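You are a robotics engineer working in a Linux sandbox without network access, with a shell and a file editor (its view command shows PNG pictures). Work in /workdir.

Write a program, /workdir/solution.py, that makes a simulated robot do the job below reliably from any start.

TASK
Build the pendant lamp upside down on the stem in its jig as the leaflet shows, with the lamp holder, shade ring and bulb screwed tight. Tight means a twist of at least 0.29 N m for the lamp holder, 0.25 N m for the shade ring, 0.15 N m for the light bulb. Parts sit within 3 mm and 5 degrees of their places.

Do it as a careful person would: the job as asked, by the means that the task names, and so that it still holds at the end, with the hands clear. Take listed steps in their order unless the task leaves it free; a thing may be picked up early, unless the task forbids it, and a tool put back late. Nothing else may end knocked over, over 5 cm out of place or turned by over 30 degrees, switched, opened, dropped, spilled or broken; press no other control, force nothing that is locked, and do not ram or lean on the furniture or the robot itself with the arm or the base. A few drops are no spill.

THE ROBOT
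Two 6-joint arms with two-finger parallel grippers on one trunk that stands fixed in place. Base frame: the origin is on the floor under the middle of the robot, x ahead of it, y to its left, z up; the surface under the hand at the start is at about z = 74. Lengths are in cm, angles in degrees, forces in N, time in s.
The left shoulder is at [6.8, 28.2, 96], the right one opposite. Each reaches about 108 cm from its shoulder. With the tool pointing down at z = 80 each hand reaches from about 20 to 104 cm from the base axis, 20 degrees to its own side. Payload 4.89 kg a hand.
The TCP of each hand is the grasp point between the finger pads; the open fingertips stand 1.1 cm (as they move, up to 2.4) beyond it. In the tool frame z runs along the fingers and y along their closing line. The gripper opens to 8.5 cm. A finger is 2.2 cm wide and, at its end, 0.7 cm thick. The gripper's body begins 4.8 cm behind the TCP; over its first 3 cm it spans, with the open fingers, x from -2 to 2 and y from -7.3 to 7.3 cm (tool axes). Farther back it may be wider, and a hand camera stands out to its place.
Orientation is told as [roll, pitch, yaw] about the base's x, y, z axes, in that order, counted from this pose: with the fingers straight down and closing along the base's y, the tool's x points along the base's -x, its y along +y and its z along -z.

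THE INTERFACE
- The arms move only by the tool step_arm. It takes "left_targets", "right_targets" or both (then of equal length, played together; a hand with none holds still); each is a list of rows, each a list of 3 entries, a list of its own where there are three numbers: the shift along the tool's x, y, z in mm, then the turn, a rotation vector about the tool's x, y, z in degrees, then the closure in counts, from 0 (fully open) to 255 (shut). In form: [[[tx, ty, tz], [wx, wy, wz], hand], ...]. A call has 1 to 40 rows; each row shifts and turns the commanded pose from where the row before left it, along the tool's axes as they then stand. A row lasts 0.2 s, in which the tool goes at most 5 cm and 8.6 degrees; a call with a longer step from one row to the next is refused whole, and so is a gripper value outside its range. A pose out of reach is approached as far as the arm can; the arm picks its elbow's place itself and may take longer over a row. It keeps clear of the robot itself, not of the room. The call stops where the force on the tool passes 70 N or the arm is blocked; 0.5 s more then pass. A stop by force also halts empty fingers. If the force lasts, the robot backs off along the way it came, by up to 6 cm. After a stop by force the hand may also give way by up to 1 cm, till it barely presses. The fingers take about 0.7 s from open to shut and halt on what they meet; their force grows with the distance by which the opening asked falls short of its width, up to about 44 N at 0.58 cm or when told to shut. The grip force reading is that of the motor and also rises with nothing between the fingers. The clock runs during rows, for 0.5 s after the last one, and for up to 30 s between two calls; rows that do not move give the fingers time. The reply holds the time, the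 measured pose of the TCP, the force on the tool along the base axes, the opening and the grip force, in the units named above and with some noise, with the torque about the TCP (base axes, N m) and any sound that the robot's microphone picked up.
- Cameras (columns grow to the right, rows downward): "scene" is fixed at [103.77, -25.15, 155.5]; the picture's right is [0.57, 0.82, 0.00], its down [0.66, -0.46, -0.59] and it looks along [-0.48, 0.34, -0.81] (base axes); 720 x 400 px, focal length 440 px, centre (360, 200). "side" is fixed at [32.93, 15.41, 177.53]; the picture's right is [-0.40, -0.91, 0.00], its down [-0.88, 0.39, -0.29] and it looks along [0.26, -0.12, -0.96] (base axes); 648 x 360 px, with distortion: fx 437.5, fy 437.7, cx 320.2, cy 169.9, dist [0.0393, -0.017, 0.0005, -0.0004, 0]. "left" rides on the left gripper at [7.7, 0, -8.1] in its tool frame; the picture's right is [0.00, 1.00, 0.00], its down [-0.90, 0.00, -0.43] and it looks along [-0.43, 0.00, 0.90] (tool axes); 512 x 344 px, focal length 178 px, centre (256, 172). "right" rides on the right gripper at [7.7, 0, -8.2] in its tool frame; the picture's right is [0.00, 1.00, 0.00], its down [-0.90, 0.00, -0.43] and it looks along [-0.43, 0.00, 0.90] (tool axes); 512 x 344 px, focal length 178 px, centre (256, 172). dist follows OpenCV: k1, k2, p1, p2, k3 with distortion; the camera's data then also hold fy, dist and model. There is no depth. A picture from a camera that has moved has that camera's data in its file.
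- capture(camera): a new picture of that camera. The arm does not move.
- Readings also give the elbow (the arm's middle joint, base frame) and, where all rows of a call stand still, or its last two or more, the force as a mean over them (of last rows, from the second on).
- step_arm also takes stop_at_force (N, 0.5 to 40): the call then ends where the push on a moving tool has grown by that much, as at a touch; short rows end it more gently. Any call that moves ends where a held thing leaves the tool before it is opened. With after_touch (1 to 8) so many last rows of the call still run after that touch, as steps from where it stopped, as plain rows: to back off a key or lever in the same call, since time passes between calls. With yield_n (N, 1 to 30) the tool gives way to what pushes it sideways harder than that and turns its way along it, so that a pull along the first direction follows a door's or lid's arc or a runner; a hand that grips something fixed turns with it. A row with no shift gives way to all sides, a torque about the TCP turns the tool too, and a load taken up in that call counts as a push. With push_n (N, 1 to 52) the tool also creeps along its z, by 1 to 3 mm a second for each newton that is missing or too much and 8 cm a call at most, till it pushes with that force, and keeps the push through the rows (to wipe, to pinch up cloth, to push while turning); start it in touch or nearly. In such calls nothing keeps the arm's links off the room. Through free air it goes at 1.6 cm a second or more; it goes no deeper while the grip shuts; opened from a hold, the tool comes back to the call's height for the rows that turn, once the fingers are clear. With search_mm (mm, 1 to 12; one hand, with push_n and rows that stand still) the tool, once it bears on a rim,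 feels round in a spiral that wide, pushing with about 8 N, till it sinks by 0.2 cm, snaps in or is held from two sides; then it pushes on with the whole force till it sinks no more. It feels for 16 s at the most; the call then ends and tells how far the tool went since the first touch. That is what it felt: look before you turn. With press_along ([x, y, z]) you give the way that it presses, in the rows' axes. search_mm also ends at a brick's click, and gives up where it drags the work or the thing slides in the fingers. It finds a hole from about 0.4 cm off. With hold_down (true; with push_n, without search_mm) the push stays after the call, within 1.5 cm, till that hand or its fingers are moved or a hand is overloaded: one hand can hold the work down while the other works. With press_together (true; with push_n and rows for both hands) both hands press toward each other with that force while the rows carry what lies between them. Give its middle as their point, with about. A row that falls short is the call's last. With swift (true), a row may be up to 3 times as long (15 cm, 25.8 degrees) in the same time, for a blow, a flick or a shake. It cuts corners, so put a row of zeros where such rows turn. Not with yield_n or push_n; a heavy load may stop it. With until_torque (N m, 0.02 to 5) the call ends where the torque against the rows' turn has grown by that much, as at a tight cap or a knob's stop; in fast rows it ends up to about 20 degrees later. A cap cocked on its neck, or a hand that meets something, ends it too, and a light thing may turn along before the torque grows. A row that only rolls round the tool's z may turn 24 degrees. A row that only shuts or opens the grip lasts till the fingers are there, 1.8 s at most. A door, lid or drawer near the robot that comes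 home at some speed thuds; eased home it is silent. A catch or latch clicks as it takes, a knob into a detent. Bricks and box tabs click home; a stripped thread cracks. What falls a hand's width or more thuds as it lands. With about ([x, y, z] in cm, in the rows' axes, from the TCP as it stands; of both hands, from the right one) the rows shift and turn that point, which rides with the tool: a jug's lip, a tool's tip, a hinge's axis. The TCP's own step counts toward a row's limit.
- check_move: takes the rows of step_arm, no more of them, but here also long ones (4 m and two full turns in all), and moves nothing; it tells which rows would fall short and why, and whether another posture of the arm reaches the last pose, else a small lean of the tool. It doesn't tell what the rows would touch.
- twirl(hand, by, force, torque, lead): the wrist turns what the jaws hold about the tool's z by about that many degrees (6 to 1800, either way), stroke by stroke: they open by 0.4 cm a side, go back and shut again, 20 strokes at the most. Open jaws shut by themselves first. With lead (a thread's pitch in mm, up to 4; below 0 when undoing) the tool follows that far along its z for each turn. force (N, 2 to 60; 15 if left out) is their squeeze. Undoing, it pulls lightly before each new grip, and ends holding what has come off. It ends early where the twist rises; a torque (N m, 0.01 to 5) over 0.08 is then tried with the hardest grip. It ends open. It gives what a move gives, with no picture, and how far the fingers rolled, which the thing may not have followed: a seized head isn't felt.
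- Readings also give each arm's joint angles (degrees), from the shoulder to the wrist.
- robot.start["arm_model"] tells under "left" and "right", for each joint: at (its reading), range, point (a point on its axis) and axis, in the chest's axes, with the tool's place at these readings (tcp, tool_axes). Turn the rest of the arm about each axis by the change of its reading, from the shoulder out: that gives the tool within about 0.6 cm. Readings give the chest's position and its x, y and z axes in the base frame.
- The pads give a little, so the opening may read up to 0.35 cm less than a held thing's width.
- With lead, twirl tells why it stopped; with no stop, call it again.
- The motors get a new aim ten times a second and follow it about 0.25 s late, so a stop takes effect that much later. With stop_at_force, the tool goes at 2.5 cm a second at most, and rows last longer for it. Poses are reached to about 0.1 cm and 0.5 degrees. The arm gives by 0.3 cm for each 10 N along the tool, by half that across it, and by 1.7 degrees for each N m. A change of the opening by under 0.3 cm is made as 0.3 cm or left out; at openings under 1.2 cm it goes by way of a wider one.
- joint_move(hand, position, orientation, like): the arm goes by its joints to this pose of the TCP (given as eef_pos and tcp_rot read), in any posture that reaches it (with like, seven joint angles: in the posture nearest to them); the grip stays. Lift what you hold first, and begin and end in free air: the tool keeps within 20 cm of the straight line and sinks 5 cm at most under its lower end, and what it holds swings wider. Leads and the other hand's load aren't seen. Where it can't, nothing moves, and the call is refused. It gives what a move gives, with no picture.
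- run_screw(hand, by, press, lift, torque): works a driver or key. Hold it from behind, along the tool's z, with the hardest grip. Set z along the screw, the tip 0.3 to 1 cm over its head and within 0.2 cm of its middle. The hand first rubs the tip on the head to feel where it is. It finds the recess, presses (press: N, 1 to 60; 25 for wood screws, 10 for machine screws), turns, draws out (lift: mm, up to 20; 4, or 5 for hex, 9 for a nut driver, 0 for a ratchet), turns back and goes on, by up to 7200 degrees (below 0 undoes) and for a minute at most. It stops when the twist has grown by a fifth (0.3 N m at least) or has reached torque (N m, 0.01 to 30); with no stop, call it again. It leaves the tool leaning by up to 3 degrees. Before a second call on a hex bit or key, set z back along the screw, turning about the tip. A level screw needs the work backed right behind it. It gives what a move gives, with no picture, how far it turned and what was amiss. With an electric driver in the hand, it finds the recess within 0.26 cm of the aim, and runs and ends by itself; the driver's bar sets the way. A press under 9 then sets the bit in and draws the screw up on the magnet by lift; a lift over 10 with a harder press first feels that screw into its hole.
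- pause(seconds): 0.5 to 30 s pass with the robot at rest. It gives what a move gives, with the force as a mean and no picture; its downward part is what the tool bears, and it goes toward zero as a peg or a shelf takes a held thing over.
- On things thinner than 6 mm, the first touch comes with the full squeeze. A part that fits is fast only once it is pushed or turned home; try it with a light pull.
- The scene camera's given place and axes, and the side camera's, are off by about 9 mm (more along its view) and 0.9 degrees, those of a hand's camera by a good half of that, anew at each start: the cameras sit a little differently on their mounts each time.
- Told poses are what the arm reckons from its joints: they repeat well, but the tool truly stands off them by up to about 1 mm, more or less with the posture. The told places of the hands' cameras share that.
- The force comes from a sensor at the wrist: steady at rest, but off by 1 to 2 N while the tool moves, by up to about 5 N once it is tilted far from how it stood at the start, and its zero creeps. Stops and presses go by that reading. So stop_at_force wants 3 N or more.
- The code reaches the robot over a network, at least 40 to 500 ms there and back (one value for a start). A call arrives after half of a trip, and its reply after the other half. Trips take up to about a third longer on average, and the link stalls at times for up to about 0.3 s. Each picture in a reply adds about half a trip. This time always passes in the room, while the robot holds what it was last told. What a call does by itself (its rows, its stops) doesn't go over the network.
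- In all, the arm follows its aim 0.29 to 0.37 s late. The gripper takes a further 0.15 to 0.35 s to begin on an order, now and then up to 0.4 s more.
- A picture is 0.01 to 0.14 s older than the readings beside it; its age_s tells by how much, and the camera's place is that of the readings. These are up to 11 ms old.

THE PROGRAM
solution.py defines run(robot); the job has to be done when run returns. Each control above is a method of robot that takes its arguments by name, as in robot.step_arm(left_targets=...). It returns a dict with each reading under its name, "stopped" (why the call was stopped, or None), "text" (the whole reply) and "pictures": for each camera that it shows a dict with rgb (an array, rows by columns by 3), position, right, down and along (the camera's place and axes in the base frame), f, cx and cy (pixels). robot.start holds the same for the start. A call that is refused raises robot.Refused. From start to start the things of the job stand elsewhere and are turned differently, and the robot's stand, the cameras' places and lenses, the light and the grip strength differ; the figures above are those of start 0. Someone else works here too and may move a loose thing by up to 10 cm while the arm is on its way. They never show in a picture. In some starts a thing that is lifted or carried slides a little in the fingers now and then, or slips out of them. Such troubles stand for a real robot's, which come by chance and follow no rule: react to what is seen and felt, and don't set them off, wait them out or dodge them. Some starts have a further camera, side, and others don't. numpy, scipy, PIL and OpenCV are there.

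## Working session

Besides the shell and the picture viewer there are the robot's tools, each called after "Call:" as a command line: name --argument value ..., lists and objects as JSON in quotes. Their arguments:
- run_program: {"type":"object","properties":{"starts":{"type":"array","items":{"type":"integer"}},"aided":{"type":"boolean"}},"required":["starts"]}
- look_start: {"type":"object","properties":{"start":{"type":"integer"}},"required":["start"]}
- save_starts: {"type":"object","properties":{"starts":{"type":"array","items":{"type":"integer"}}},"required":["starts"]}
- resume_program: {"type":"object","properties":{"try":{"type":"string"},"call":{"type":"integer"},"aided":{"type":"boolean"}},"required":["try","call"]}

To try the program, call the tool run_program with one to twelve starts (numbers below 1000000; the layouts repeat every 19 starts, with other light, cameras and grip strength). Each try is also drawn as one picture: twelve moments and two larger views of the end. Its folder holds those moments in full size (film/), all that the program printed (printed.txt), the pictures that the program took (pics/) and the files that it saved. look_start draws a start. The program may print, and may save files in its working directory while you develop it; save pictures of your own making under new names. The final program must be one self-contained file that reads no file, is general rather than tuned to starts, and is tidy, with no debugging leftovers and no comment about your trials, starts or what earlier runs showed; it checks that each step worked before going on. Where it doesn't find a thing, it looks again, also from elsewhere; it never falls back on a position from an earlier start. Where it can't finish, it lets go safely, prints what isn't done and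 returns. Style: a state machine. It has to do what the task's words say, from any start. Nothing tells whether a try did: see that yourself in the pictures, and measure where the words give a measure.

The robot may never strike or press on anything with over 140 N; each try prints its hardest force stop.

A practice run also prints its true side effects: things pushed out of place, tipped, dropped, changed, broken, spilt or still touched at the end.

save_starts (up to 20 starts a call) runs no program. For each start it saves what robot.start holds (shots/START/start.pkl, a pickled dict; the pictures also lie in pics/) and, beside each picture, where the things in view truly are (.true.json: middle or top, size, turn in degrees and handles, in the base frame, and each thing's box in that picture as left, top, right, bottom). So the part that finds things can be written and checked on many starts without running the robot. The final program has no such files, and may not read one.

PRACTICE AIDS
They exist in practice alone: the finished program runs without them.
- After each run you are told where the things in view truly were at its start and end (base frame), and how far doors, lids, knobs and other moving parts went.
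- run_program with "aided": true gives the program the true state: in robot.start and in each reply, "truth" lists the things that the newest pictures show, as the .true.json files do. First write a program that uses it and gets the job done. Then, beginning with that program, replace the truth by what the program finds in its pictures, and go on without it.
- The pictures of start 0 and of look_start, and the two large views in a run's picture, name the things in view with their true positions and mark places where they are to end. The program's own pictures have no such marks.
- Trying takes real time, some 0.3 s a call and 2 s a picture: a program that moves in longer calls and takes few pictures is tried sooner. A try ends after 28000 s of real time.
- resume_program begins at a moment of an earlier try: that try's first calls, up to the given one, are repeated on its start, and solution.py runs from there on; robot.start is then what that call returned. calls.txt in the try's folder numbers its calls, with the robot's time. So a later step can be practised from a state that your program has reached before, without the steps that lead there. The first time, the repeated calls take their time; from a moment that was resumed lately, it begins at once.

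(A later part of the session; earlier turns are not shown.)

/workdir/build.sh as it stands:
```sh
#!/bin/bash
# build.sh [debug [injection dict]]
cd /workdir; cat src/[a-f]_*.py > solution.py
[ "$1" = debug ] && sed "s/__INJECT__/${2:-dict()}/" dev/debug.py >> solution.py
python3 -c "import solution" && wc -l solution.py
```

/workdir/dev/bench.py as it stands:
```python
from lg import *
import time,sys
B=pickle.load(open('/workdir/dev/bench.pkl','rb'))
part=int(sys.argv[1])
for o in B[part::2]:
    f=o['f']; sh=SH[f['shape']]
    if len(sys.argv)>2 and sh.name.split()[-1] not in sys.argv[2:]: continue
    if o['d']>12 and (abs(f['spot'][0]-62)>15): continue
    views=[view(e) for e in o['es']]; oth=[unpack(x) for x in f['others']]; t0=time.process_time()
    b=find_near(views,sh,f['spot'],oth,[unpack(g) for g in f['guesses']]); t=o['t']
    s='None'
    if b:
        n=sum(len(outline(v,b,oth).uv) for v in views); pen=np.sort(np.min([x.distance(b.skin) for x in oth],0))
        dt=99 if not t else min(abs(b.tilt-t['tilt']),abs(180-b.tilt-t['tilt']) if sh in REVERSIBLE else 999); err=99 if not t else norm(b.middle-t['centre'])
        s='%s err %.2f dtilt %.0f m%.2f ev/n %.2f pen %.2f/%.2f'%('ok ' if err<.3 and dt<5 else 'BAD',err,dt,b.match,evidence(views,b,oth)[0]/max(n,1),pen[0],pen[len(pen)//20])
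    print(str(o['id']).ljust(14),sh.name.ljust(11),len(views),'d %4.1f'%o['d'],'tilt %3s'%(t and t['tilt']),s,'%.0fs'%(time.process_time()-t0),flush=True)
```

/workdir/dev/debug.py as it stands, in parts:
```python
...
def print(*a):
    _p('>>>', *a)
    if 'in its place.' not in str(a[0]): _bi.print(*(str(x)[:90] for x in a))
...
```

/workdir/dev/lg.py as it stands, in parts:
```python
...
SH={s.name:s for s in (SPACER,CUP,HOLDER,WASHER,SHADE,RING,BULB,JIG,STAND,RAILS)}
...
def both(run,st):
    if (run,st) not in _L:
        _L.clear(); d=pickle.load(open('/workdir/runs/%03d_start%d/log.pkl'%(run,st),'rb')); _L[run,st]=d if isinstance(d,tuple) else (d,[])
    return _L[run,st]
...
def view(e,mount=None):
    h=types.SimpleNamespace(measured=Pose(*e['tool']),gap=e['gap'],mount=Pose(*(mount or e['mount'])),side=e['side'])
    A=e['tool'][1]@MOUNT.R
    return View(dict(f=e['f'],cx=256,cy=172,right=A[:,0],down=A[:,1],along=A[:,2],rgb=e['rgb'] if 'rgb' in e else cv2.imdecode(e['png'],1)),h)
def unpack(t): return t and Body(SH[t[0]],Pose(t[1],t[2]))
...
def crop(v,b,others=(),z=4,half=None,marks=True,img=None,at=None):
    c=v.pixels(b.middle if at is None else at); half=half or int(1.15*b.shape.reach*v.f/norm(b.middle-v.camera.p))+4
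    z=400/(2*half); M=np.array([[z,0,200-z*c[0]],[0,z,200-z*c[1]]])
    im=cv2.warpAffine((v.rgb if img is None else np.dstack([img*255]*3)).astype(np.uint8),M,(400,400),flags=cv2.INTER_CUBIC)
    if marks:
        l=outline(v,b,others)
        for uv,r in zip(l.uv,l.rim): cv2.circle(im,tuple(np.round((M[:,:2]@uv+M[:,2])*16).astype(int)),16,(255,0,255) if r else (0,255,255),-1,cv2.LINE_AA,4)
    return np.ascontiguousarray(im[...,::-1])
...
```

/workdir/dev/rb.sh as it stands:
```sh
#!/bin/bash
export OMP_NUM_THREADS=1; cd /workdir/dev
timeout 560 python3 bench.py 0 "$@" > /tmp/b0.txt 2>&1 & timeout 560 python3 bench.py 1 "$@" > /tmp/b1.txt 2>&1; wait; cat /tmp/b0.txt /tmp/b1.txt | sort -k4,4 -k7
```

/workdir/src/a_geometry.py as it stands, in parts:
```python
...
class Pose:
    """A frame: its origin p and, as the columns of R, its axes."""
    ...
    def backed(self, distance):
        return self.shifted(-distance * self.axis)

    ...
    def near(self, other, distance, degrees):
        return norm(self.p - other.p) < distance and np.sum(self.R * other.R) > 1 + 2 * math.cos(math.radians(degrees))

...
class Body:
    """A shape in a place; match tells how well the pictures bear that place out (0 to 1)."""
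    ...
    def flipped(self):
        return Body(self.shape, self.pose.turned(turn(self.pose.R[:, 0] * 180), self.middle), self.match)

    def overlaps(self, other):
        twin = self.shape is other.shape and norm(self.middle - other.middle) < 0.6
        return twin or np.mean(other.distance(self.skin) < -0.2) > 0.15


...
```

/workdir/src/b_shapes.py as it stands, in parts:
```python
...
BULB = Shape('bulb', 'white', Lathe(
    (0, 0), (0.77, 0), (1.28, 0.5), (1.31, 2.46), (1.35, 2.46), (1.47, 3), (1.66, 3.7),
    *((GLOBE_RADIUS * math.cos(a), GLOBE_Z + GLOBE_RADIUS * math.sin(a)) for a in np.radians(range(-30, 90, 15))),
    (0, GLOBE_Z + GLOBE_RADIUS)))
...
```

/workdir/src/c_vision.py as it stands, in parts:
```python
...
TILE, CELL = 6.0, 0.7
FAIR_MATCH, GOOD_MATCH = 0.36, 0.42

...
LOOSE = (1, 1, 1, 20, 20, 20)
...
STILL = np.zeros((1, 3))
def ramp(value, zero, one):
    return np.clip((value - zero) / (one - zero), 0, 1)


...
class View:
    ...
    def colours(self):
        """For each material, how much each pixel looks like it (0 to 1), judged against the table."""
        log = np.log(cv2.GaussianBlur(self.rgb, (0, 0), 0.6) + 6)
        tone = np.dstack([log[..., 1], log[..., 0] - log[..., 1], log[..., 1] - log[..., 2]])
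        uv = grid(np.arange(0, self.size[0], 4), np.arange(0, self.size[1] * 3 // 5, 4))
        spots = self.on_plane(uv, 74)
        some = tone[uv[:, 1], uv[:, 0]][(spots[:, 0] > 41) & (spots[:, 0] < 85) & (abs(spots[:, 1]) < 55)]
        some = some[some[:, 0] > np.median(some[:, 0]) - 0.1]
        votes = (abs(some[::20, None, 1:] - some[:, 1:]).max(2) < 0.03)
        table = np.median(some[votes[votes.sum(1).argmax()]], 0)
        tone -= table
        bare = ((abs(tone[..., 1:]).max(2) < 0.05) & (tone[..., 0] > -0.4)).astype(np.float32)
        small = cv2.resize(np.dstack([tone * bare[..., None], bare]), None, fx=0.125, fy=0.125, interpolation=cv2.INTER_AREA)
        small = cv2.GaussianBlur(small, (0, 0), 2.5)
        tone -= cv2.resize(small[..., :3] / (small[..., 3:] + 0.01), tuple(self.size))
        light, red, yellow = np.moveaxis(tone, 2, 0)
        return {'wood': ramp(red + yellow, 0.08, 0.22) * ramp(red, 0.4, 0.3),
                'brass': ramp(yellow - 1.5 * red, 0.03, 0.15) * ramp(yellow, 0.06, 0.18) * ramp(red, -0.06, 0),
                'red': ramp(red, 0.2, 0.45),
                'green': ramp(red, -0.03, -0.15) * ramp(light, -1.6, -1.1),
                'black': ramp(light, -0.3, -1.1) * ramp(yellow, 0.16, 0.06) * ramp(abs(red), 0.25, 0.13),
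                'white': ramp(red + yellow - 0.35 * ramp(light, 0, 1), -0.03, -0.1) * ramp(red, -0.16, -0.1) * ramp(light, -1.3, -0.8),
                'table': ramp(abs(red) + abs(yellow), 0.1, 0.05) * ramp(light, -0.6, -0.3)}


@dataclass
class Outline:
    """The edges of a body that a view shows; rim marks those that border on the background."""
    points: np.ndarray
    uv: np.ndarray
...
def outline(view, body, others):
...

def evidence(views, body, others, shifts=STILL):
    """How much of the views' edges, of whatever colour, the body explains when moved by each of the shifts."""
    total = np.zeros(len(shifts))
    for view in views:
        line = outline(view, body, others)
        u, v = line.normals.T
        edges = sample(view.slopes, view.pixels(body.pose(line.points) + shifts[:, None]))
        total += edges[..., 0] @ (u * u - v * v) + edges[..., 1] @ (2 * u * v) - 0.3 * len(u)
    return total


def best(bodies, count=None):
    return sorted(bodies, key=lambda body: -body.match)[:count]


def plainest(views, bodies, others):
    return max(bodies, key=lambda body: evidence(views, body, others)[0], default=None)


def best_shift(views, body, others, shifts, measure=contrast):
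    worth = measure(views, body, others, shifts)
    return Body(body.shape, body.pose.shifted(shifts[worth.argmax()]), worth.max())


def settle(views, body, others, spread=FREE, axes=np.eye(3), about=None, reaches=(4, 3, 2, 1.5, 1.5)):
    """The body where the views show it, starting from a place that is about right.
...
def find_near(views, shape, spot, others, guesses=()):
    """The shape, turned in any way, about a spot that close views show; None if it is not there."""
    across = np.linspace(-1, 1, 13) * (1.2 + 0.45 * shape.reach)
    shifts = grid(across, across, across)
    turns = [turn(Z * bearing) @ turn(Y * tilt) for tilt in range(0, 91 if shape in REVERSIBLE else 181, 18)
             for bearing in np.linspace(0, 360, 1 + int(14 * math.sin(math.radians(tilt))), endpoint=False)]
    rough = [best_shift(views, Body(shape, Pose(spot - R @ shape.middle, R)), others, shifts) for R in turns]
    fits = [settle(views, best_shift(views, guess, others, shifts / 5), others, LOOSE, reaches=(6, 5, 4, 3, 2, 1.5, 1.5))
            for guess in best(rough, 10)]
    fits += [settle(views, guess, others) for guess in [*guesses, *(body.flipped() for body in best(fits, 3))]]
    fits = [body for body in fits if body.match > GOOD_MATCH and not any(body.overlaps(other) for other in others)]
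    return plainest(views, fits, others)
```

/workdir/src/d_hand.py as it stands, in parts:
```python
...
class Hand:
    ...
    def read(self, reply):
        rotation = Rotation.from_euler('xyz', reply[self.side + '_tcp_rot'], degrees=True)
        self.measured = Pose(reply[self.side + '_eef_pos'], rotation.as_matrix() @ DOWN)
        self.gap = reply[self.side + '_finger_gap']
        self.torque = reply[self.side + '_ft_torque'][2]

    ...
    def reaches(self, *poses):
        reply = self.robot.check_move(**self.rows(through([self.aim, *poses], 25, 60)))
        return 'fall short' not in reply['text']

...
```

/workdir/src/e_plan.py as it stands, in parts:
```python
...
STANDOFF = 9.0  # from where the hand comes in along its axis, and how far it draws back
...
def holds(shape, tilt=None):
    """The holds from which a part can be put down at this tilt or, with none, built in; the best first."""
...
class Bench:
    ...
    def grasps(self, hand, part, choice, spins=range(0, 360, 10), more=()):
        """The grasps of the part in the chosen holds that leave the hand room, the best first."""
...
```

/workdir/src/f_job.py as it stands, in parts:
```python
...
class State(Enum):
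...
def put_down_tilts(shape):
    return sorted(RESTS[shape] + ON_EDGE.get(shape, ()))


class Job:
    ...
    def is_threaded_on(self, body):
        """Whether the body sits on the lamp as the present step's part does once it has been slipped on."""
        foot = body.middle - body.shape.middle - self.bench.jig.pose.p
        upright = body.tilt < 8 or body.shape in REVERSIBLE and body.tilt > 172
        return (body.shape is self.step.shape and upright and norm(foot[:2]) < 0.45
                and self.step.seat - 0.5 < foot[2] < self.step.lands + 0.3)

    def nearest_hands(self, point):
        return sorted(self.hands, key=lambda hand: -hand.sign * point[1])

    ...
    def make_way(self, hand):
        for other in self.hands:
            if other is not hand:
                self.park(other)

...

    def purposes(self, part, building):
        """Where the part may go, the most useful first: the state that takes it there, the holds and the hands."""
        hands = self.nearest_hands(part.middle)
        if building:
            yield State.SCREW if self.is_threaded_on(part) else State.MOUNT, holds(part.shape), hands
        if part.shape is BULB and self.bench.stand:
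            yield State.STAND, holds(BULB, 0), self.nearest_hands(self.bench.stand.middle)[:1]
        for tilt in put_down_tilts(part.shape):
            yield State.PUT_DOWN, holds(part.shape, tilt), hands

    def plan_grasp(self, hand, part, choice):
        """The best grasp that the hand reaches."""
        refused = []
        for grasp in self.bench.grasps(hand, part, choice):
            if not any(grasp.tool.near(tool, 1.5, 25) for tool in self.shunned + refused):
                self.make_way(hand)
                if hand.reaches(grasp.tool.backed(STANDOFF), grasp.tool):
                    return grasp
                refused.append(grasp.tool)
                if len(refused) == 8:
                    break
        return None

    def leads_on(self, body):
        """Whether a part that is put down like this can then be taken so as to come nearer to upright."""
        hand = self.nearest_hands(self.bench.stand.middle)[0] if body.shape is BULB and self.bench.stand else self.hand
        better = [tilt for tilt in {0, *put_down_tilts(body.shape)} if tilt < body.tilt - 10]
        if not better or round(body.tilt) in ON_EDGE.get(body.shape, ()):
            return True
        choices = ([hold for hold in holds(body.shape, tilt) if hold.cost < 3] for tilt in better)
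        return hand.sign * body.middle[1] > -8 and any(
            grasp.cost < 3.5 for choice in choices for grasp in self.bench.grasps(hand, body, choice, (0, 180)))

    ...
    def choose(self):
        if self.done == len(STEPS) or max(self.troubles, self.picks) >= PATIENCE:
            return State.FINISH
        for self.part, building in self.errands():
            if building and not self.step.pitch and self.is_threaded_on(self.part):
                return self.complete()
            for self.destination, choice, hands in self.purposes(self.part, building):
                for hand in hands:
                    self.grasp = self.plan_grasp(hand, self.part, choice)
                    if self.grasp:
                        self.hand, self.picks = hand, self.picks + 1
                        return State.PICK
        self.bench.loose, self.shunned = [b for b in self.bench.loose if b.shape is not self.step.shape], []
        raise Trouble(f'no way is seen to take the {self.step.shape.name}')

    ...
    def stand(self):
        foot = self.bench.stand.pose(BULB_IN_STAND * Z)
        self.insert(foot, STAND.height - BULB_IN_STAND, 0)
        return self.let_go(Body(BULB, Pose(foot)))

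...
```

```bash
cd /workdir && python3 - <<'EOF'
p='src/c_vision.py'; s=open(p).read()
old=s[s.index("        light, red, yellow = np.moveaxis(tone, 2, 0)"):s.index("@dataclass\nclass Outline")]
new='''        light, red, yellow = np.moveaxis(tone, 2, 0)
        grey = ramp(yellow, 0.16, 0.06) * ramp(abs(red), 0.25, 0.13)
        mirroring_green = ramp(light, -1.0, -1.5) * ramp(red, 0, -0.1)
        cool = ramp(red + yellow - 0.35 * ramp(light, 0, 1), -0.03, -0.1)
        return {'wood': ramp(red + yellow, 0.08, 0.22) * ramp(red, 0.4, 0.3),
                'brass': ramp(yellow - 1.5 * red, 0.03, 0.15) * ramp(yellow, 0.06, 0.18) * ramp(red, -0.06, 0),
                'red': ramp(red, 0.2, 0.45),
                'green': ramp(red, -0.03, -0.15) * ramp(light, -1.6, -1.1),
                'black': ramp(light, -0.3, -1.1) * np.maximum(grey, mirroring_green),
                'white': cool * ramp(red, -0.16, -0.1) * ramp(light, -1.3, -0.8),
                'table': ramp(abs(red) + abs(yellow), 0.1, 0.05) * ramp(light, -0.6, -0.3)}


'''
s=s.replace(old,new)
s=s.replace('''def evidence(views, body, others, shifts=STILL):
    """How much of the views' edges, of whatever colour, the body explains when moved by each of the shifts."""''','''def evidence(views, body, others, shifts=STILL, toll=0.3):
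    """How much of the views' edges the body explains when moved by each of the shifts, less a toll on its outline."""''')
s=s.replace("edges[..., 1] @ (2 * u * v) - 0.3 * len(u)","edges[..., 1] @ (2 * u * v) - toll * len(u)")
old=s[s.index("    rough = [best_shift(views, Body(shape, Pose(spot - R @ shape.middle, R)), others, shifts) for R in turns]"):]
new='''    found = [settle(views, guess, others) for guess in guesses]
    for cue in (contrast, evidence):
        rough = [best_shift(views, Body(shape, Pose(spot - R @ shape.middle, R)), others, shifts, cue) for R in turns]
        finer = (best_shift(views, guess, others, shifts / 5, cue) for guess in best(rough, 8))
        fits = [settle(views, guess, others, LOOSE, reaches=(6, 5, 4, 3, 2, 1.5, 1.5)) for guess in finer]
        found += fits + [settle(views, body.flipped(), others) for body in best(fits, 3)]
        spot = best(found)[0].middle
    found = [body for body in found if body.match > GOOD_MATCH and evidence(views, body, others, toll=0.5)[0] > 0]
    return plainest(views, [body for body in found if not any(body.overlaps(other) for other in others)], others)
'''
s=s.replace(old,new)
open(p,'w').write(s)
EOF
cd dev; ./rb.sh ring cup spacer holder
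```

```text
(23, 7, 2)     cup         3 d  0.5 tilt 180 ok  err 0.11 dtilt 1 m0.77 ev/n 0.56 pen 3.00/3.00 14s
(23, 7, 3)     cup         3 d  0.6 tilt   0 ok  err 0.09 dtilt 0 m0.89 ev/n 0.61 pen 3.00/3.00 14s
(23, 4, 2)     cup         3 d  0.8 tilt   0 ok  err 0.08 dtilt 0 m0.82 ev/n 0.58 pen 0.54/0.78 15s
(20, 3, 0)     cup         3 d  2.2 tilt   0 ok  err 0.08 dtilt 0 m0.87 ev/n 0.60 pen 3.00/3.00 11s
(22, 8, 2)     cup         3 d  2.6 tilt   0 ok  err 0.08 dtilt 0 m0.80 ev/n 0.57 pen 3.00/3.00 10s
(23, 9, 1)     cup         3 d  3.0 tilt   0 ok  err 0.04 dtilt 0 m0.84 ev/n 0.56 pen 3.00/3.00 15s
(20, 8, 0)     cup         3 d  3.6 tilt   0 ok  err 0.03 dtilt 0 m0.85 ev/n 0.58 pen 3.00/3.00 10s
(23, 9, 2)     cup         3 d  4.0 tilt   0 ok  err 0.05 dtilt 0 m0.82 ev/n 0.56 pen 0.73/1.04 14s
(23, 2, 1)     cup         3 d  4.0 tilt  18 ok  err 0.12 dtilt 3 m0.70 ev/n 0.55 pen -0.02/0.21 10s
(21, 8, 2)     cup         3 d  5.1 tilt   0 ok  err 0.10 dtilt 1 m0.77 ev/n 0.58 pen 3.00/3.00 10s
(23, 4, 1)     cup         3 d  5.6 tilt   0 ok  err 0.04 dtilt 1 m0.79 ev/n 0.57 pen 0.54/0.77 13s
(23, 7, 1)     cup         3 d  6.0 tilt 180 ok  err 0.11 dtilt 0 m0.70 ev/n 0.61 pen 3.00/3.00 13s
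(22, 8, 1)     cup         3 d 22.2 tilt   0 None 10s
(21, 8, 1)     cup         3 d 22.5 tilt   0 None 8s
(23, 5, 1)     cup         3 d 5496.9 tilt  90 None 12s
(23, 5, 2)     cup         3 d 8438.0 tilt  90 None 9s
(23, 5, 9)     cup         3 d 9125.0 tilt  90 None 9s
(23, 5, 5)     cup         3 d 9125.4 tilt  90 None 9s
(23, 5, 4)     cup         3 d 9134.8 tilt  90 None 11s
(23, 5, 3)     cup         3 d 9138.0 tilt  90 None 11s
(23, 4, 3)     lamp holder 3 d  0.2 tilt  63 ok  err 0.04 dtilt 0 m0.75 ev/n 0.44 pen 2.48/3.00 16s
(23, 7, 4)     lamp holder 3 d  0.5 tilt 101 ok  err 0.13 dtilt 0 m0.73 ev/n 0.38 pen 1.07/1.94 16s
(23, 9, 3)     lamp holder 3 d  3.4 tilt 101 ok  err 0.06 dtilt 0 m0.66 ev/n 0.30 pen 3.00/3.00 16s
(23, 2, 6)     lamp holder 3 d 132.0 tilt 101 None 12s
(23, 2, 5)     lamp holder 3 d 132.1 tilt 101 None 6s
(23, 2, 2)     lamp holder 3 d 141.2 tilt 101 None 11s
(23, 2, 4)     lamp holder 3 d 154.2 tilt 101 None 9s
(23, 4, 9)     shade ring  3 d  0.4 tilt   0 ok  err 0.12 dtilt 1 m0.76 ev/n 0.57 pen 0.33/0.63 14s
(23, 4, 8)     shade ring  3 d  0.5 tilt   0 ok  err 0.12 dtilt 1 m0.78 ev/n 0.57 pen 0.34/0.63 14s
(23, 7, 8)     shade ring  3 d  1.6 tilt  35 ok  err 0.05 dtilt 1 m0.58 ev/n 0.45 pen 0.09/0.22 13s
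(23, 9, 8)     shade ring  3 d  2.1 tilt   0 ok  err 0.10 dtilt 1 m0.82 ev/n 0.60 pen 2.45/2.75 15s
(23, 2, 0)     spacer      3 d  0.1 tilt  90 ok  err 0.02 dtilt 1 m0.89 ev/n 0.51 pen 1.97/2.08 3s
(20, 6, 0)     spacer      3 d  0.2 tilt   0 ok  err 0.08 dtilt 1 m0.92 ev/n 0.62 pen 3.00/3.00 3s
(23, 7, 0)     spacer      3 d  0.2 tilt  90 ok  err 0.10 dtilt 0 m0.82 ev/n 0.44 pen 1.83/1.88 4s
(23, 4, 0)     spacer      3 d  0.3 tilt 180 ok  err 0.09 dtilt 1 m0.85 ev/n 0.51 pen 0.09/0.09 4s
(23, 5, 0)     spacer      3 d  0.4 tilt   0 ok  err 0.09 dtilt 2 m0.73 ev/n 0.36 pen -0.02/-0.00 4s
(23, 9, 0)     spacer      3 d  0.5 tilt   0 ok  err 0.03 dtilt 1 m0.82 ev/n 0.36 pen -0.05/-0.05 4s
(19, 39, 0)    cup         3 d  0.8 tilt   0 ok  err 0.06 dtilt 0 m0.88 ev/n 0.58 pen 1.63/1.99 11s
(20, 11, 0)    shade ring  3 d  2.0 tilt   0 ok  err 0.09 dtilt 1 m0.78 ev/n 0.61 pen 3.00/3.00 11s
(23, 7, 22)    shade ring  3 d  2.3 tilt  35 ok  err 0.04 dtilt 3 m0.58 ev/n 0.47 pen 0.10/0.28 14s
(19, 42, 2)    shade ring  3 d  2.5 tilt   0 ok  err 0.10 dtilt 0 m0.78 ev/n 0.60 pen 3.00/3.00 11s
(23, 7, 10)    shade ring  3 d  3.7 tilt  35 ok  err 0.05 dtilt 1 m0.52 ev/n 0.40 pen 0.09/0.27 13s
(23, 7, 19)    shade ring  2 d 10.3 tilt  35 None 4s
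(19, 42, 1)    shade ring  3 d 22.0 tilt   0 None 8s
(23, 7, 25)    shade ring  3 d 40.3 tilt  35 None 7s
(23, 7, 54)    shade ring  3 d 42.3 tilt  35 None 7s
(23, 7, 49)    shade ring  3 d 49.9 tilt  35 None 15s
(23, 7, 37)    shade ring  3 d 60.9 tilt  35 None 14s
(23, 7, 11)    shade ring  3 d 65.4 tilt  35 None 12s
(20, 42, 4)    shade ring  3 d 99.0 tilt None BAD err 99.00 dtilt 99 m0.77 ev/n 0.62 pen 3.00/3.00 10s
(20, 42, 3)    shade ring  3 d 99.0 tilt None None 6s
(23, 10, 8)    spacer      3 d  0.0 tilt   0 ok  err 0.01 dtilt 0 m0.93 ev/n 0.50 pen 0.07/0.07 3s
(20, 39, 0)    spacer      3 d  1.5 tilt   0 ok  err 0.11 dtilt 1 m0.90 ev/n 0.58 pen 3.00/3.00 3s
(23, 10, 2)    spacer      3 d  3.4 tilt   0 ok  err 0.10 dtilt 2 m0.90 ev/n 0.51 pen 0.04/0.06 2s
(23, 10, 1)    spacer      3 d  3.5 tilt   0 None 2s
(23, 10, 7)    spacer      3 d  4.1 tilt   0 None 3s
(23, 10, 0)    spacer      3 d  4.3 tilt   0 None 3s
(23, 10, 3)    spacer      3 d  4.6 tilt   0 ok  err 0.06 dtilt 3 m0.88 ev/n 0.54 pen 0.04/0.07 3s
(23, 10, 5)    spacer      3 d  4.7 tilt   0 None 2s
```

```bash
cd /workdir && python3 - <<'EOF'
p='src/c_vision.py'; s=open(p).read()
s=s.replace("""        spot = best(found)[0].middle
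""","""        if best(found)[0].match > SURE_MATCH:
            break
        spot = best(found)[0].middle
""")
s=s.replace("FAIR_MATCH, GOOD_MATCH = 0.36, 0.42","FAIR_MATCH, GOOD_MATCH, SURE_MATCH = 0.36, 0.42, 0.8")
open(p,'w').write(s)
p='src/f_job.py'; s=open(p).read()
old=s[s.index("    def purposes(self"):s.index("    def leads_on")]
new='''    def purposes(self, part, building):
        """Where the part may go, the most useful first: the state that takes it there, the holds and the hand."""
        hands = self.nearest_hands(part.middle)
        if building:
            state = State.SCREW if self.is_threaded_on(part) else State.MOUNT
            yield from ((state, holds(part.shape), hand) for hand in hands)
        if part.shape is BULB and self.bench.stand:
            yield State.STAND, holds(BULB, 0), self.nearest_hands(self.bench.stand.middle)[0]
        for tilt, hand in itertools.product(put_down_tilts(part.shape), hands):
            yield State.PUT_DOWN, holds(part.shape, tilt), hand

    def plan_grasp(self, hand, part, choice, extra):
        """The best grasp that the hand reaches, unless it costs over extra more than the best hold does in the open."""
        refused = []
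        for grasp in self.bench.grasps(hand, part, choice):
            if len(refused) == 8 or grasp.cost > choice[0].cost + extra:
                break
            if not any(grasp.tool.near(tool, 1.5, 25) for tool in self.shunned + refused):
                self.make_way(hand)
                if hand.reaches(grasp.tool.backed(STANDOFF), grasp.tool):
                    return grasp
                refused.append(grasp.tool)
        return None

'''
s=s.replace(old,new)
old=s[s.index("            for self.destination, choice, hands in self.purposes"):s.index("        self.bench.loose, self.shunned = [b for b")]
new='''            ways = itertools.product((7, math.inf), self.purposes(self.part, building))
            for extra, (self.destination, choice, hand) in ways:
                self.grasp = self.plan_grasp(hand, self.part, choice, extra)
                if self.grasp:
                    self.hand, self.picks = hand, self.picks + 1
                    return State.PICK
'''
s=s.replace(old,new)
open(p,'w').write(s)
EOF
grep -n "NEAR\|TRACKED\|STRAY" runs/020_start42/log.txt | cut -c1-200
cd dev; cat > t12.py <<'EOF'
from lg import *
L,F=both(20,42); ims=[]
for k in (4,2):
    f=F[k]; oth=[unpack(o) for o in f['others']]; views=[view(L[i]) for i in f['views']]
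    b=find_near(views,SH[f['shape']],f['spot'],oth); print(f['spot'],b.middle,b.match,[[t['name'] for t in L[i]['truth']] for i in f['views']])
    ims+=[crop(v,b,oth,half=60) for v in views]
cv2.imwrite('/tmp/m.png',np.vstack([np.hstack(ims[i:i+3]) for i in (0,3)]))
EOF
OMP_NUM_THREADS=1 timeout 300 python3 t12.py
```

```text
234:   STRAY washer
245:   NEAR 0 [61.95  0.09 83.29] None  cpu 2.4
246:   STRAY washer [ 60.6  -15.8   74.32] [ 59.2  -18.2   74.32]
257:   NEAR 1 [ 60.6  -15.8   74.32] washer mid [ 60.93 -16.76  74.17] axis [-0.   -0.01  1.  ] tilt 0.4 m0.93  ERR [-0.07  0.04 -0.03] truetilt 0 cpu 4.0
258:   TRACKED washer mid [ 60.93 -16.76  74.2 ] axis [-0. -0.  1.] tilt 0.0 m0.94  ERR [-0.07  0.04  0.  ] truetilt 0
401:   STRAY washer [ 55.61 -21.48  75.  ]
412:   NEAR 2 [ 55.61 -21.48  75.  ] washer mid [ 57.19 -21.56  74.16] axis [-0.01 -0.    1.  ] tilt 0.7 m0.94  cpu 3.6
413:   TRACKED washer mid [ 57.19 -21.55  74.2 ] axis [-0. -0.  1.] tilt 0.0 m0.94 
414:   STRAY shade ring
425:   NEAR 3 [61.95  0.09 84.02] None  cpu 3.3
426:   STRAY shade ring [46.03 -8.44 75.65] [40.03 -1.7  86.28] [43.15 -2.24 88.62] [48.31 -7.86 80.08] [ 44.34 -10.53  75.46] [51.   -4.64 89.34]
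437:   NEAR 4 [48.31 -7.86 80.08] None  cpu 4.7
438:   STRAY shade ring [45.18 -8.83 74.85] [48.83  5.05 89.34] [ 44.06 -10.84  74.73] [39.71 -8.16 87.99] [45.28 -9.01 77.77] [41.25  3.33 89.17]
448:   NEAR 5 [45.28 -9.01 77.77] shade ring mid [44.91 -9.15 74.73] axis [-0.01 -0.    1.  ] tilt 0.4 m0.80  cpu 5.3
449:   TRACKED shade ring mid [44.91 -9.15 74.76] axis [-0. -0.  1.] tilt 0.0 m0.80 
[48.31 -7.86 80.08] [44.88 -9.12 74.7 ] 0.7669517651313525 [[], [], []]
[ 55.61 -21.48  75.  ] [ 57.19 -21.56  74.16] 0.941988642922781 [[], [], []]
```

View /tmp/m.png

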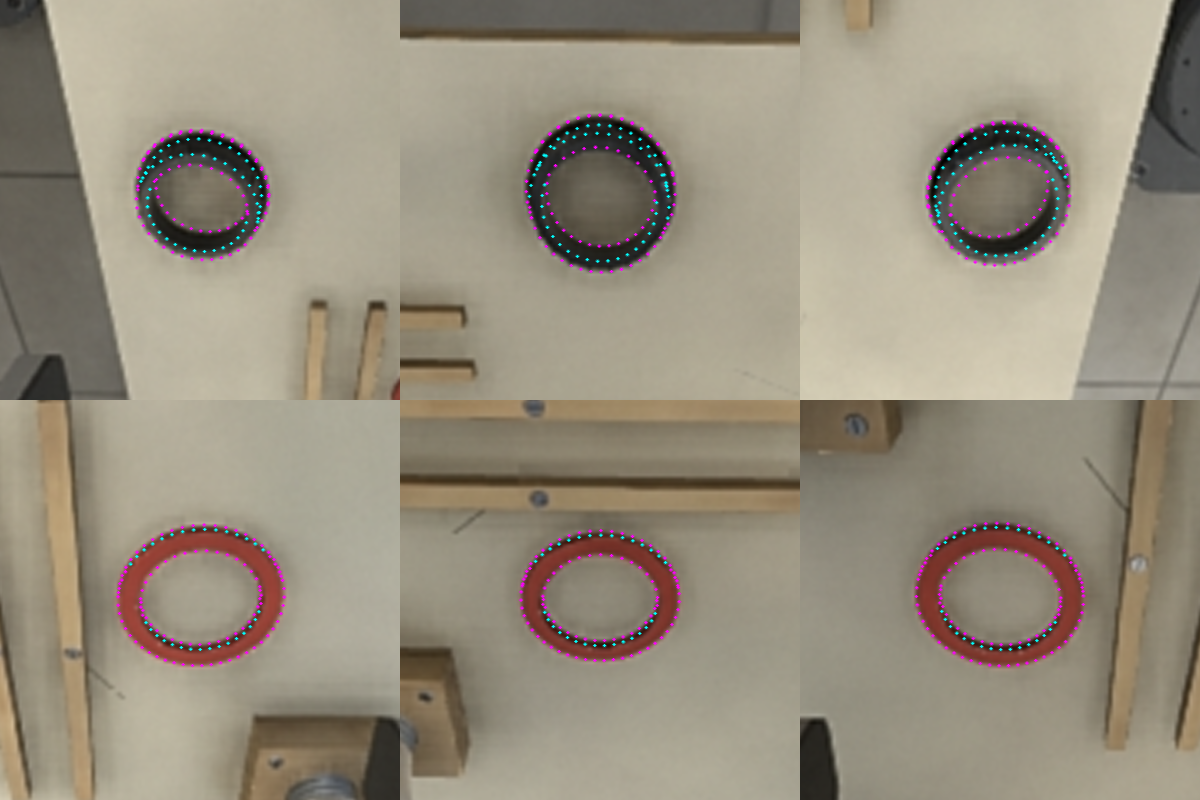

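```bash
cd /workdir && ./build.sh debug "dict({'shade ring':1,'bulb':1},before=(2,6),times=2)"
```

```text
1596 solution.py
```

Call:
run_program --starts '[12,13,15,16,17,18]' --aided true

```text
start 12: the program ran to its end; ended at 1170 s after 675 calls; force stops 0; side effects: none; picture: runs/024_start12/film.png
truly, at the start (base frame, cm): brass spacer middle [58.1, 19.6, 74.9], turned -133.0 degrees; brass cup middle [51.6, -6.3, 75.0], turned 44.0 degrees; fibre washer middle [51.5, -19.0, 75.0], turned -90.0 degrees; fibre washer middle [52.0, -27.1, 75.0], turned -88.0 degrees; glass shade middle [61.9, 40.1, 75.8], turned -104.0 degrees; lamp holder middle [50.4, 18.0, 77.0], turned 63.0 degrees; shade ring middle [43.8, -23.7, 74.7], turned 170.0 degrees; light bulb middle [63.2, -20.7, 75.9], turned 55.0 degrees; pendant leaflet middle [92.5, 11.3, 87.3], turned -82.0 degrees
truly, at the end (base frame, cm): brass spacer middle [62.0, 0.0, 79.5], turned -133.0 degrees; brass cup middle [62.0, 0.0, 81.4], turned 44.0 degrees; fibre washer middle [62.0, 0.0, 83.3], turned -97.0 degrees; fibre washer middle [62.0, 0.1, 84.0], turned -99.0 degrees; glass shade middle [62.0, -0.1, 85.3], turned -112.0 degrees; lamp holder middle [62.0, 0.0, 83.7], turned -175.0 degrees; shade ring middle [62.0, 0.0, 84.9], turned 50.0 degrees; light bulb middle [62.4, -29.9, 78.3], turned -9.0 degrees
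MOUNT: the shade ring has slipped out of the fingers
MOUNT: the shade ring has slipped out of the fingers
Not built in: bulb

start 13: the program ran to its end; ended at 1322 s after 694 calls; force stops 0; side effects: none; picture: runs/024_start13/film.png
truly, at the start (base frame, cm): brass spacer middle [46.2, -1.4, 74.9], turned 9.0 degrees; brass cup middle [46.2, 29.9, 75.0], turned 89.0 degrees; fibre washer middle [63.1, -28.0, 74.2], turned -89.0 degrees; fibre washer middle [49.6, -41.9, 74.7], turned -84.0 degrees; glass shade middle [61.5, 11.7, 75.8], turned -140.0 degrees; lamp holder middle [65.1, 28.4, 77.0], turned -118.0 degrees; shade ring middle [74.4, -24.8, 74.7], turned -125.0 degrees; light bulb middle [76.1, -11.1, 75.9], turned 4.0 degrees; pendant leaflet middle [92.2, -5.3, 87.3], turned -93.0 degrees
truly, at the end (base frame, cm): brass spacer middle [62.0, -10.0, 79.5], turned 10.0 degrees; brass cup middle [62.0, -10.0, 81.4], turned 85.0 degrees; fibre washer middle [62.0, -10.1, 83.3], turned -97.0 degrees; fibre washer middle [62.0, -10.0, 84.0], turned -90.0 degrees; glass shade middle [62.0, -10.1, 85.3], turned -144.0 degrees; lamp holder middle [62.0, -10.0, 83.7], turned 6.0 degrees; shade ring middle [62.0, -10.0, 84.9], turned -64.0 degrees; light bulb middle [62.6, -40.0, 78.3], turned -27.0 degrees
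MOUNT: the shade ring has slipped out of the fingers
MOUNT: the shade ring has slipped out of the fingers
Not built in: bulb

start 15: the program ran to its end; ended at 1789 s after 975 calls; force stops 0; side effects: none; picture: runs/024_start15/film.png
truly, at the start (base frame, cm): brass spacer middle [62.7, 34.7, 74.9], turned 63.0 degrees; brass cup middle [47.8, 2.0, 75.0], turned -152.0 degrees; fibre washer middle [57.2, -20.7, 74.2], turned -107.0 degrees; fibre washer middle [51.6, -32.6, 75.0], turned -81.0 degrees; glass shade middle [68.6, 18.3, 75.8], turned -72.0 degrees; lamp holder middle [49.4, 25.0, 77.0], turned -83.0 degrees; shade ring middle [49.6, -42.1, 74.7], turned 75.0 degrees; light bulb middle [64.4, -23.0, 75.9], turned 157.0 degrees; pendant leaflet middle [92.0, -16.7, 87.3], turned -103.0 degrees; safety goggles middle [97.1, -53.9, 77.7], turned -65.0 degrees
truly, at the end (base frame, cm): brass spacer middle [62.0, -5.0, 79.5], turned 68.0 degrees; brass cup middle [62.0, -5.0, 81.4], turned -155.0 degrees; fibre washer middle [61.9, -5.0, 83.3], turned -115.0 degrees; fibre washer middle [62.0, -4.9, 84.0], turned -69.0 degrees; glass shade middle [61.9, -5.0, 85.3], turned -86.0 degrees; lamp holder middle [62.0, -5.0, 83.7], turned 28.0 degrees; shade ring middle [62.0, -5.0, 84.9], turned 116.0 degrees; light bulb middle [62.4, -35.0, 78.3], turned -65.0 degrees
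PICK: the lamp holder is no longer where it was
PICK: the fingers did not close on the washer
PICK: the shade ring is no longer where it was
MOUNT: the shade ring has slipped out of the fingers
PICK: the fingers did not close on the shade ring
PICK: the fingers did not close on the shade ring
MOUNT: the shade ring has slipped out of the fingers
PICK: the bulb has slipped out of the fingers
PICK: the bulb has slipped out of the fingers
PICK: the bulb has slipped out of the fingers
Not built in: bulb

start 16: the program ran to its end; ended at 1509 s after 704 calls; force stops 0; side effects: none; picture: runs/024_start16/film.png
truly, at the start (base frame, cm): brass spacer middle [42.6, 30.8, 74.9], turned -160.0 degrees; brass cup middle [50.8, -2.0, 75.0], turned 125.0 degrees; fibre washer middle [62.1, -22.0, 74.2], turned -97.0 degrees; fibre washer middle [54.6, -33.5, 74.7], turned -95.0 degrees; glass shade middle [58.4, 20.4, 75.8], turned -174.0 degrees; lamp holder middle [73.2, 11.7, 77.0], turned -172.0 degrees; shade ring middle [75.2, -29.4, 74.7], turned -70.0 degrees; light bulb middle [72.8, -15.6, 75.9], turned 44.0 degrees; pendant leaflet middle [90.3, -9.7, 87.3], turned -91.0 degrees
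truly, at the end (base frame, cm): brass spacer middle [62.0, 0.1, 79.5], turned -159.0 degrees; brass cup middle [62.0, 0.1, 81.4], turned 125.0 degrees; fibre washer middle [62.0, -0.1, 83.3], turned -108.0 degrees; fibre washer middle [62.0, -0.1, 84.0], turned -108.0 degrees; glass shade middle [62.0, 0.1, 85.3], turned 169.0 degrees; lamp holder middle [62.0, 0.0, 83.7], turned -52.0 degrees; shade ring middle [62.0, 0.0, 84.9], turned 31.0 degrees; light bulb middle [62.4, -29.9, 78.3], turned 136.0 degrees
MOUNT: there is no room to put the washer in its place
MOUNT: the shade ring has slipped out of the fingers
Not built in: bulb

start 17: the program ran to its end; ended at 3328 s after 1413 calls; force stops 0; side effects: none; picture: runs/024_start17/film.png
truly, at the start (base frame, cm): brass spacer middle [47.9, 4.0, 74.9], turned 113.0 degrees; brass cup middle [49.7, -14.3, 75.0], turned 49.0 degrees; fibre washer middle [63.7, -18.8, 74.2], turned -102.0 degrees; fibre washer middle [51.1, -34.7, 75.0], turned -89.0 degrees; glass shade middle [65.9, 20.1, 75.8], turned -163.0 degrees; lamp holder middle [47.5, 29.9, 77.0], turned -121.0 degrees; shade ring middle [74.8, -10.3, 74.7], turned 87.0 degrees; light bulb middle [71.0, -28.9, 75.9], turned 81.0 degrees
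truly, at the end (base frame, cm): brass spacer middle [62.0, -5.0, 79.5], turned 112.0 degrees; brass cup middle [62.0, -5.0, 81.4], turned 48.0 degrees; fibre washer middle [62.0, -5.0, 83.3], turned -113.0 degrees; fibre washer middle [62.0, -4.9, 84.0], turned -100.0 degrees; glass shade middle [62.0, -5.1, 85.3], turned -173.0 degrees; lamp holder middle [62.0, -5.0, 83.7], turned 0.0 degrees; shade ring middle [62.0, -5.0, 84.9], turned -106.0 degrees; light bulb middle [41.2, -39.1, 72.3], turned -100.0 degrees
MOUNT: the washer has slipped out of the fingers
MOUNT: the shade ring has slipped out of the fingers
MOUNT: the shade ring has slipped out of the fingers
STAND: the bulb has slipped out of the fingers
SEARCH: the bulb is not to be found
SEARCH: the bulb is not to be found
CHOOSE: no way is seen to take the bulb
CHOOSE: no way is seen to take the bulb
CHOOSE: no way is seen to take the bulb
CHOOSE: no way is seen to take the bulb
CHOOSE: no way is seen to take the bulb
CHOOSE: no way is seen to take the bulb
CHOOSE: no way is seen to take the bulb
Not built in: bulb

start 18: the program ran to its end; ended at 1109 s after 640 calls; force stops 0; side effects: none; picture: runs/024_start18/film.png
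truly, at the start (base frame, cm): brass spacer middle [59.7, 18.2, 74.9], turned -35.0 degrees; brass cup middle [48.6, -8.9, 75.0], turned 126.0 degrees; fibre washer middle [51.4, -20.0, 75.0], turned -94.0 degrees; fibre washer middle [50.9, -29.0, 75.0], turned -91.0 degrees; glass shade middle [52.1, 39.9, 75.8], turned -48.0 degrees; lamp holder middle [65.7, 11.5, 77.0], turned -94.0 degrees; shade ring middle [51.0, 13.7, 74.7], turned -122.0 degrees; light bulb middle [66.0, -16.4, 75.9], turned 24.0 degrees; pendant leaflet middle [86.8, 12.1, 87.3], turned -83.0 degrees
truly, at the end (base frame, cm): brass spacer middle [61.9, 0.0, 79.5], turned -21.0 degrees; brass cup middle [62.0, 0.1, 81.4], turned 135.0 degrees; fibre washer middle [62.0, 0.0, 83.3], turned -102.0 degrees; fibre washer middle [61.9, 0.0, 84.0], turned -104.0 degrees; glass shade middle [62.0, -0.1, 85.3], turned -60.0 degrees; lamp holder middle [62.0, 0.0, 83.7], turned 29.0 degrees; shade ring middle [62.0, 0.0, 84.9], turned -5.0 degrees; light bulb middle [62.4, -29.9, 78.3], turned -136.0 degrees
MOUNT: the shade ring has slipped out of the fingers
Not built in: bulb
```

```bash
cd /workdir; for s in 12 18; do echo "=== $s"; grep -v "^   #\|LOOK" runs/024_start$s/log.txt | cut -c1-200 | tail -48; done
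```

```text
=== 12
   BORNE True 1 bulb mid [ 62.37 -29.96  78.34] axis [0. 0. 1.] tilt 0.1 m0.72 moved [-0.06 -0.06 -0.04]  ERR [0.03 0.   0.08] truetilt 0
== choose (call 572, 1034s, step 7)
   ERRAND right bulb mid [ 62.43 -29.9   78.38] axis [0. 0. 1.] tilt 0.0 m1.00 STAND yaw 0 lean 25 slant 25 width 4.5 open 6.7 cost 2.25/2.50
== pick (call 573, 1034s, step 7)
   REALIGN bulb mid [ 62.33 -30.    78.39] axis [-0.  0.  1.] tilt 0.2 m1.00  ERR [-0.07 -0.1   0.09] truetilt 0 grasp 2.5
   REALIGN bulb mid [ 62.39 -29.9   78.24] axis [0.01 0.01 1.  ] tilt 1.0 m1.00  ERR [-0.01 -0.   -0.06] truetilt 0 grasp 2.5
   LOAD [ 0.01 -0.62  2.48] moved [ 0.04  0.05 -0.04] 1.6  ERR [ 0.03 -0.09  0.05] truetilt 2
== stand (call 585, 1052s, step 7)
   LOAD [ 0.   -0.63  2.48] moved [-0. -0. -0.] 0.1  ERR [ 0.03 -0.04  0.03] truetilt 2
   LETGO height 0.37 seat 10.72
== inspect (call 594, 1065s, step 7)
   BORNE True 1 bulb mid [ 62.38 -29.96  78.34] axis [0. 0. 1.] tilt 0.1 m0.70 moved [-0.04 -0.06 -0.04]  ERR [0.03 0.1  0.08] truetilt 0
== choose (call 596, 1066s, step 7)
   ERRAND right bulb mid [ 62.43 -29.9   78.38] axis [0. 0. 1.] tilt 0.0 m1.00 STAND yaw 0 lean 25 slant 25 width 4.5 open 6.7 cost 2.25/2.50
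== pick (call 597, 1066s, step 7)
   REALIGN bulb mid [ 62.33 -30.01  78.39] axis [0.01 0.01 1.  ] tilt 0.8 m1.00  ERR [-0.07 -0.01  0.09] truetilt 0 grasp 2.5
   REALIGN bulb mid [ 62.36 -29.97  78.3 ] axis [0.01 0.01 1.  ] tilt 0.7 m1.00  ERR [-0.04  0.03  0.  ] truetilt 0 grasp 2.5
   LOAD [-0.05 -0.64  2.57] moved [0.   0.05 0.05] 1.6  ERR [-0.07 -0.06  0.02] truetilt 2
== stand (call 609, 1083s, step 7)
   LOAD [-0.05 -0.64  2.57] moved [-0. -0. -0.] 0.1  ERR [-0.06 -0.13 -0.02] truetilt 2
   LETGO height 0.34 seat 10.72
== inspect (call 620, 1098s, step 7)
   BORNE True 1 bulb mid [ 62.38 -29.95  78.36] axis [0. 0. 1.] tilt 0.2 m0.71 moved [-0.04 -0.05 -0.02]  ERR [0.03 0.   0.08] truetilt 0
== choose (call 622, 1100s, step 7)
   ERRAND right bulb mid [ 62.43 -29.9   78.38] axis [0. 0. 1.] tilt 0.0 m1.00 STAND yaw 0 lean 25 slant 25 width 4.5 open 6.7 cost 2.25/2.50
== pick (call 623, 1100s, step 7)
   REALIGN bulb mid [ 62.35 -29.97  78.38] axis [0.01 0.01 1.  ] tilt 0.8 m1.00  ERR [-0.05 -0.07  0.08] truetilt 0 grasp 2.5
   REALIGN bulb mid [ 62.38 -29.93  78.27] axis [0.01 0.01 1.  ] tilt 0.8 m1.00  ERR [-0.02 -0.03 -0.03] truetilt 0 grasp 2.5
   LOAD [ 0.03 -0.63  2.58] moved [-0.01  0.05  0.01] 1.2  ERR [-0.02 -0.04  0.02] truetilt 2
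== stand (call 635, 1117s, step 7)
   LOAD [ 0.03 -0.64  2.58] moved [-0. -0. -0.] 0.1  ERR [-0.05 -0.02  0.04] truetilt 1
   LETGO height 0.34 seat 10.72
== inspect (call 646, 1131s, step 7)
   BORNE True 1 bulb mid [ 62.37 -29.94  78.35] axis [-0.  0.  1.] tilt 0.1 m0.71 moved [-0.06 -0.04 -0.03]  ERR [0.03 0.   0.08] truetilt 0
== choose (call 648, 1133s, step 7)
   ERRAND right bulb mid [ 62.43 -29.9   78.38] axis [0. 0. 1.] tilt 0.0 m1.00 STAND yaw 0 lean 25 slant 25 width 4.5 open 6.7 cost 2.25/2.50
== pick (call 649, 1133s, step 7)
   REALIGN bulb mid [ 62.36 -29.98  78.37] axis [0.01 0.01 1.  ] tilt 0.6 m1.00  ERR [-0.04 -0.08  0.07] truetilt 0 grasp 2.5
   REALIGN bulb mid [ 62.4  -29.93  78.26] axis [0.01 0.01 1.  ] tilt 0.8 m1.00  ERR [-0.   -0.03 -0.04] truetilt 0 grasp 2.5
   LOAD [-0.   -0.65  2.57] moved [0.   0.03 0.03] 1.2  ERR [-0.04 -0.   -0.07] truetilt 3
== stand (call 661, 1150s, step 7)
   LOAD [-0.   -0.65  2.57] moved [-0.  0.  0.] 0.1  ERR [-0.02 -0.07 -0.06] truetilt 2
   LETGO height 0.34 seat 10.72
== inspect (call 672, 1165s, step 7)
   BORNE True 1 bulb mid [ 62.38 -29.96  78.35] axis [0. 0. 1.] tilt 0.2 m0.72 moved [-0.05 -0.06 -0.03]  ERR [0.03 0.   0.08] truetilt 0
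== choose (call 674, 1166s, step 7)
== finish (call 674, 1166s, step 7)
>>> Not built in: bulb
=== 18
   ERRAND right bulb mid [ 62.42 -29.87  78.4 ] axis [0. 0. 1.] tilt 0.0 m1.00 STAND yaw 0 lean 25 slant 25 width 4.5 open 6.7 cost 2.25/2.50
== pick (call 528, 946s, step 7)
   REALIGN bulb mid [ 62.37 -30.03  78.43] axis [0.   0.02 1.  ] tilt 1.0 m1.00  ERR [-0.03 -0.03  0.13] truetilt 0 grasp 2.5
   REALIGN bulb mid [ 62.37 -30.    78.37] axis [0.01 0.02 1.  ] tilt 1.0 m1.00  ERR [-0.03 -0.    0.07] truetilt 0 grasp 2.5
   LOAD [ 0.27 -0.78  2.49] moved [ 0.26 -0.09 -0.05] 9.6  ERR [-0.32 -0.22  0.08] truetilt 2
== stand (call 540, 963s, step 7)
   LOAD [-0.23 -0.66  2.89] moved [-0.5   0.12  0.4 ] 5.5  ERR [ 0.3   0.02 -0.18] truetilt 10
   LOAD [-0.23 -0.66  2.89] moved [-0. -0. -0.] 0.0  ERR [ 0.27  0.07 -0.23] truetilt 5
   LETGO height 0.17 seat 10.72
== inspect (call 554, 980s, step 7)
   BORNE True 1 bulb mid [ 62.47 -29.94  78.42] axis [0. 0. 1.] tilt 0.2 m0.59 moved [ 0.06 -0.07  0.02]  ERR [-0.08  0.03  0.1 ] truetilt 0
== choose (call 556, 982s, step 7)
   ERRAND right bulb mid [ 62.42 -29.87  78.4 ] axis [0. 0. 1.] tilt 0.0 m1.00 STAND yaw 0 lean 25 slant 25 width 4.5 open 6.7 cost 2.25/2.50
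== pick (call 557, 982s, step 7)
   REALIGN bulb mid [ 62.48 -29.94  78.43] axis [0.02 0.01 1.  ] tilt 1.1 m1.00  ERR [-0.02 -0.04  0.13] truetilt 0 grasp 2.5
   REALIGN bulb mid [ 62.49 -29.91  78.34] axis [0.02 0.02 1.  ] tilt 1.5 m1.00  ERR [-0.01 -0.01  0.04] truetilt 0 grasp 2.5
   LOAD [-0.07 -0.66  2.54] moved [-0.01  0.04  0.02] 2.1  ERR [ 0.03 -0.09  0.02] truetilt 3
== stand (call 569, 1000s, step 7)
   LOAD [-0.08 -0.66  2.54] moved [-0.  0.  0.] 0.1  ERR [-0.03 -0.09  0.03] truetilt 2
   LETGO height 0.42 seat 10.72
== inspect (call 580, 1015s, step 7)
   BORNE True 1 bulb mid [ 62.41 -29.95  78.4 ] axis [0. 0. 1.] tilt 0.2 m0.67 moved [-0.   -0.08 -0.  ]  ERR [0.02 0.03 0.1 ] truetilt 0
== choose (call 582, 1016s, step 7)
   ERRAND right bulb mid [ 62.42 -29.87  78.4 ] axis [0. 0. 1.] tilt 0.0 m1.00 STAND yaw 0 lean 25 slant 25 width 4.5 open 6.7 cost 2.25/2.50
== pick (call 583, 1016s, step 7)
   REALIGN bulb mid [ 62.38 -30.    78.43] axis [0.01 0.01 1.  ] tilt 0.9 m1.00  ERR [-0.02 -0.1   0.13] truetilt 0 grasp 2.5
   REALIGN bulb mid [ 62.41 -29.97  78.35] axis [0.01 0.02 1.  ] tilt 1.3 m1.00  ERR [ 0.01 -0.07  0.05] truetilt 0 grasp 2.5
   LOAD [ 0.27 -0.78  2.39] moved [ 0.26 -0.1  -0.06] 9.9  ERR [-0.28 -0.26  0.04] truetilt 3
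== stand (call 595, 1034s, step 7)
   LOAD [-0.   -0.63  2.5 ] moved [-0.27  0.15  0.11] 11.1  ERR [ 0.03 -0.05  0.03] truetilt 9
   LOAD [-0.   -0.63  2.5 ] moved [-0.  0.  0.] 0.1  ERR [ 0.02 -0.03  0.05] truetilt 2
   LETGO height 0.48 seat 10.72
== inspect (call 611, 1070s, step 7)
   BORNE True 1 bulb mid [ 62.51 -29.98  78.41] axis [ 0.01 -0.    1.  ] tilt 0.4 m0.66 moved [ 0.09 -0.12  0.01]  ERR [-0.08  0.13  0.1 ] truetilt 0
== choose (call 613, 1072s, step 7)
   ERRAND right bulb mid [ 62.42 -29.87  78.4 ] axis [0. 0. 1.] tilt 0.0 m1.00 STAND yaw 0 lean 25 slant 25 width 4.5 open 6.7 cost 2.25/2.50
== pick (call 614, 1072s, step 7)
   REALIGN bulb mid [ 62.47 -30.02  78.44] axis [0.02 0.   1.  ] tilt 1.1 m1.00  ERR [-0.03 -0.02  0.14] truetilt 0 grasp 2.5
   REALIGN bulb mid [ 62.5  -30.01  78.38] axis [0.01 0.01 1.  ] tilt 1.0 m1.00  ERR [-0.   -0.01  0.08] truetilt 0 grasp 2.5
   LOAD [-0.05 -0.62  2.58] moved [-0.1   0.06  0.09] 2.0  ERR [ 0.04 -0.02  0.  ] truetilt 1
== stand (call 626, 1089s, step 7)
   LOAD [-0.05 -0.62  2.58] moved [-0.  0.  0.] 0.1  ERR [ 0.01 -0.03  0.01] truetilt 2
   LETGO height 0.35 seat 10.72
== inspect (call 637, 1104s, step 7)
   BORNE True 1 bulb mid [ 62.39 -29.95  78.4 ] axis [0. 0. 1.] tilt 0.2 m0.65 moved [-0.02 -0.08 -0.01]  ERR [0.02 0.03 0.1 ] truetilt 0
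== choose (call 639, 1106s, step 7)
== finish (call 639, 1106s, step 7)
>>> Not built in: bulb
```

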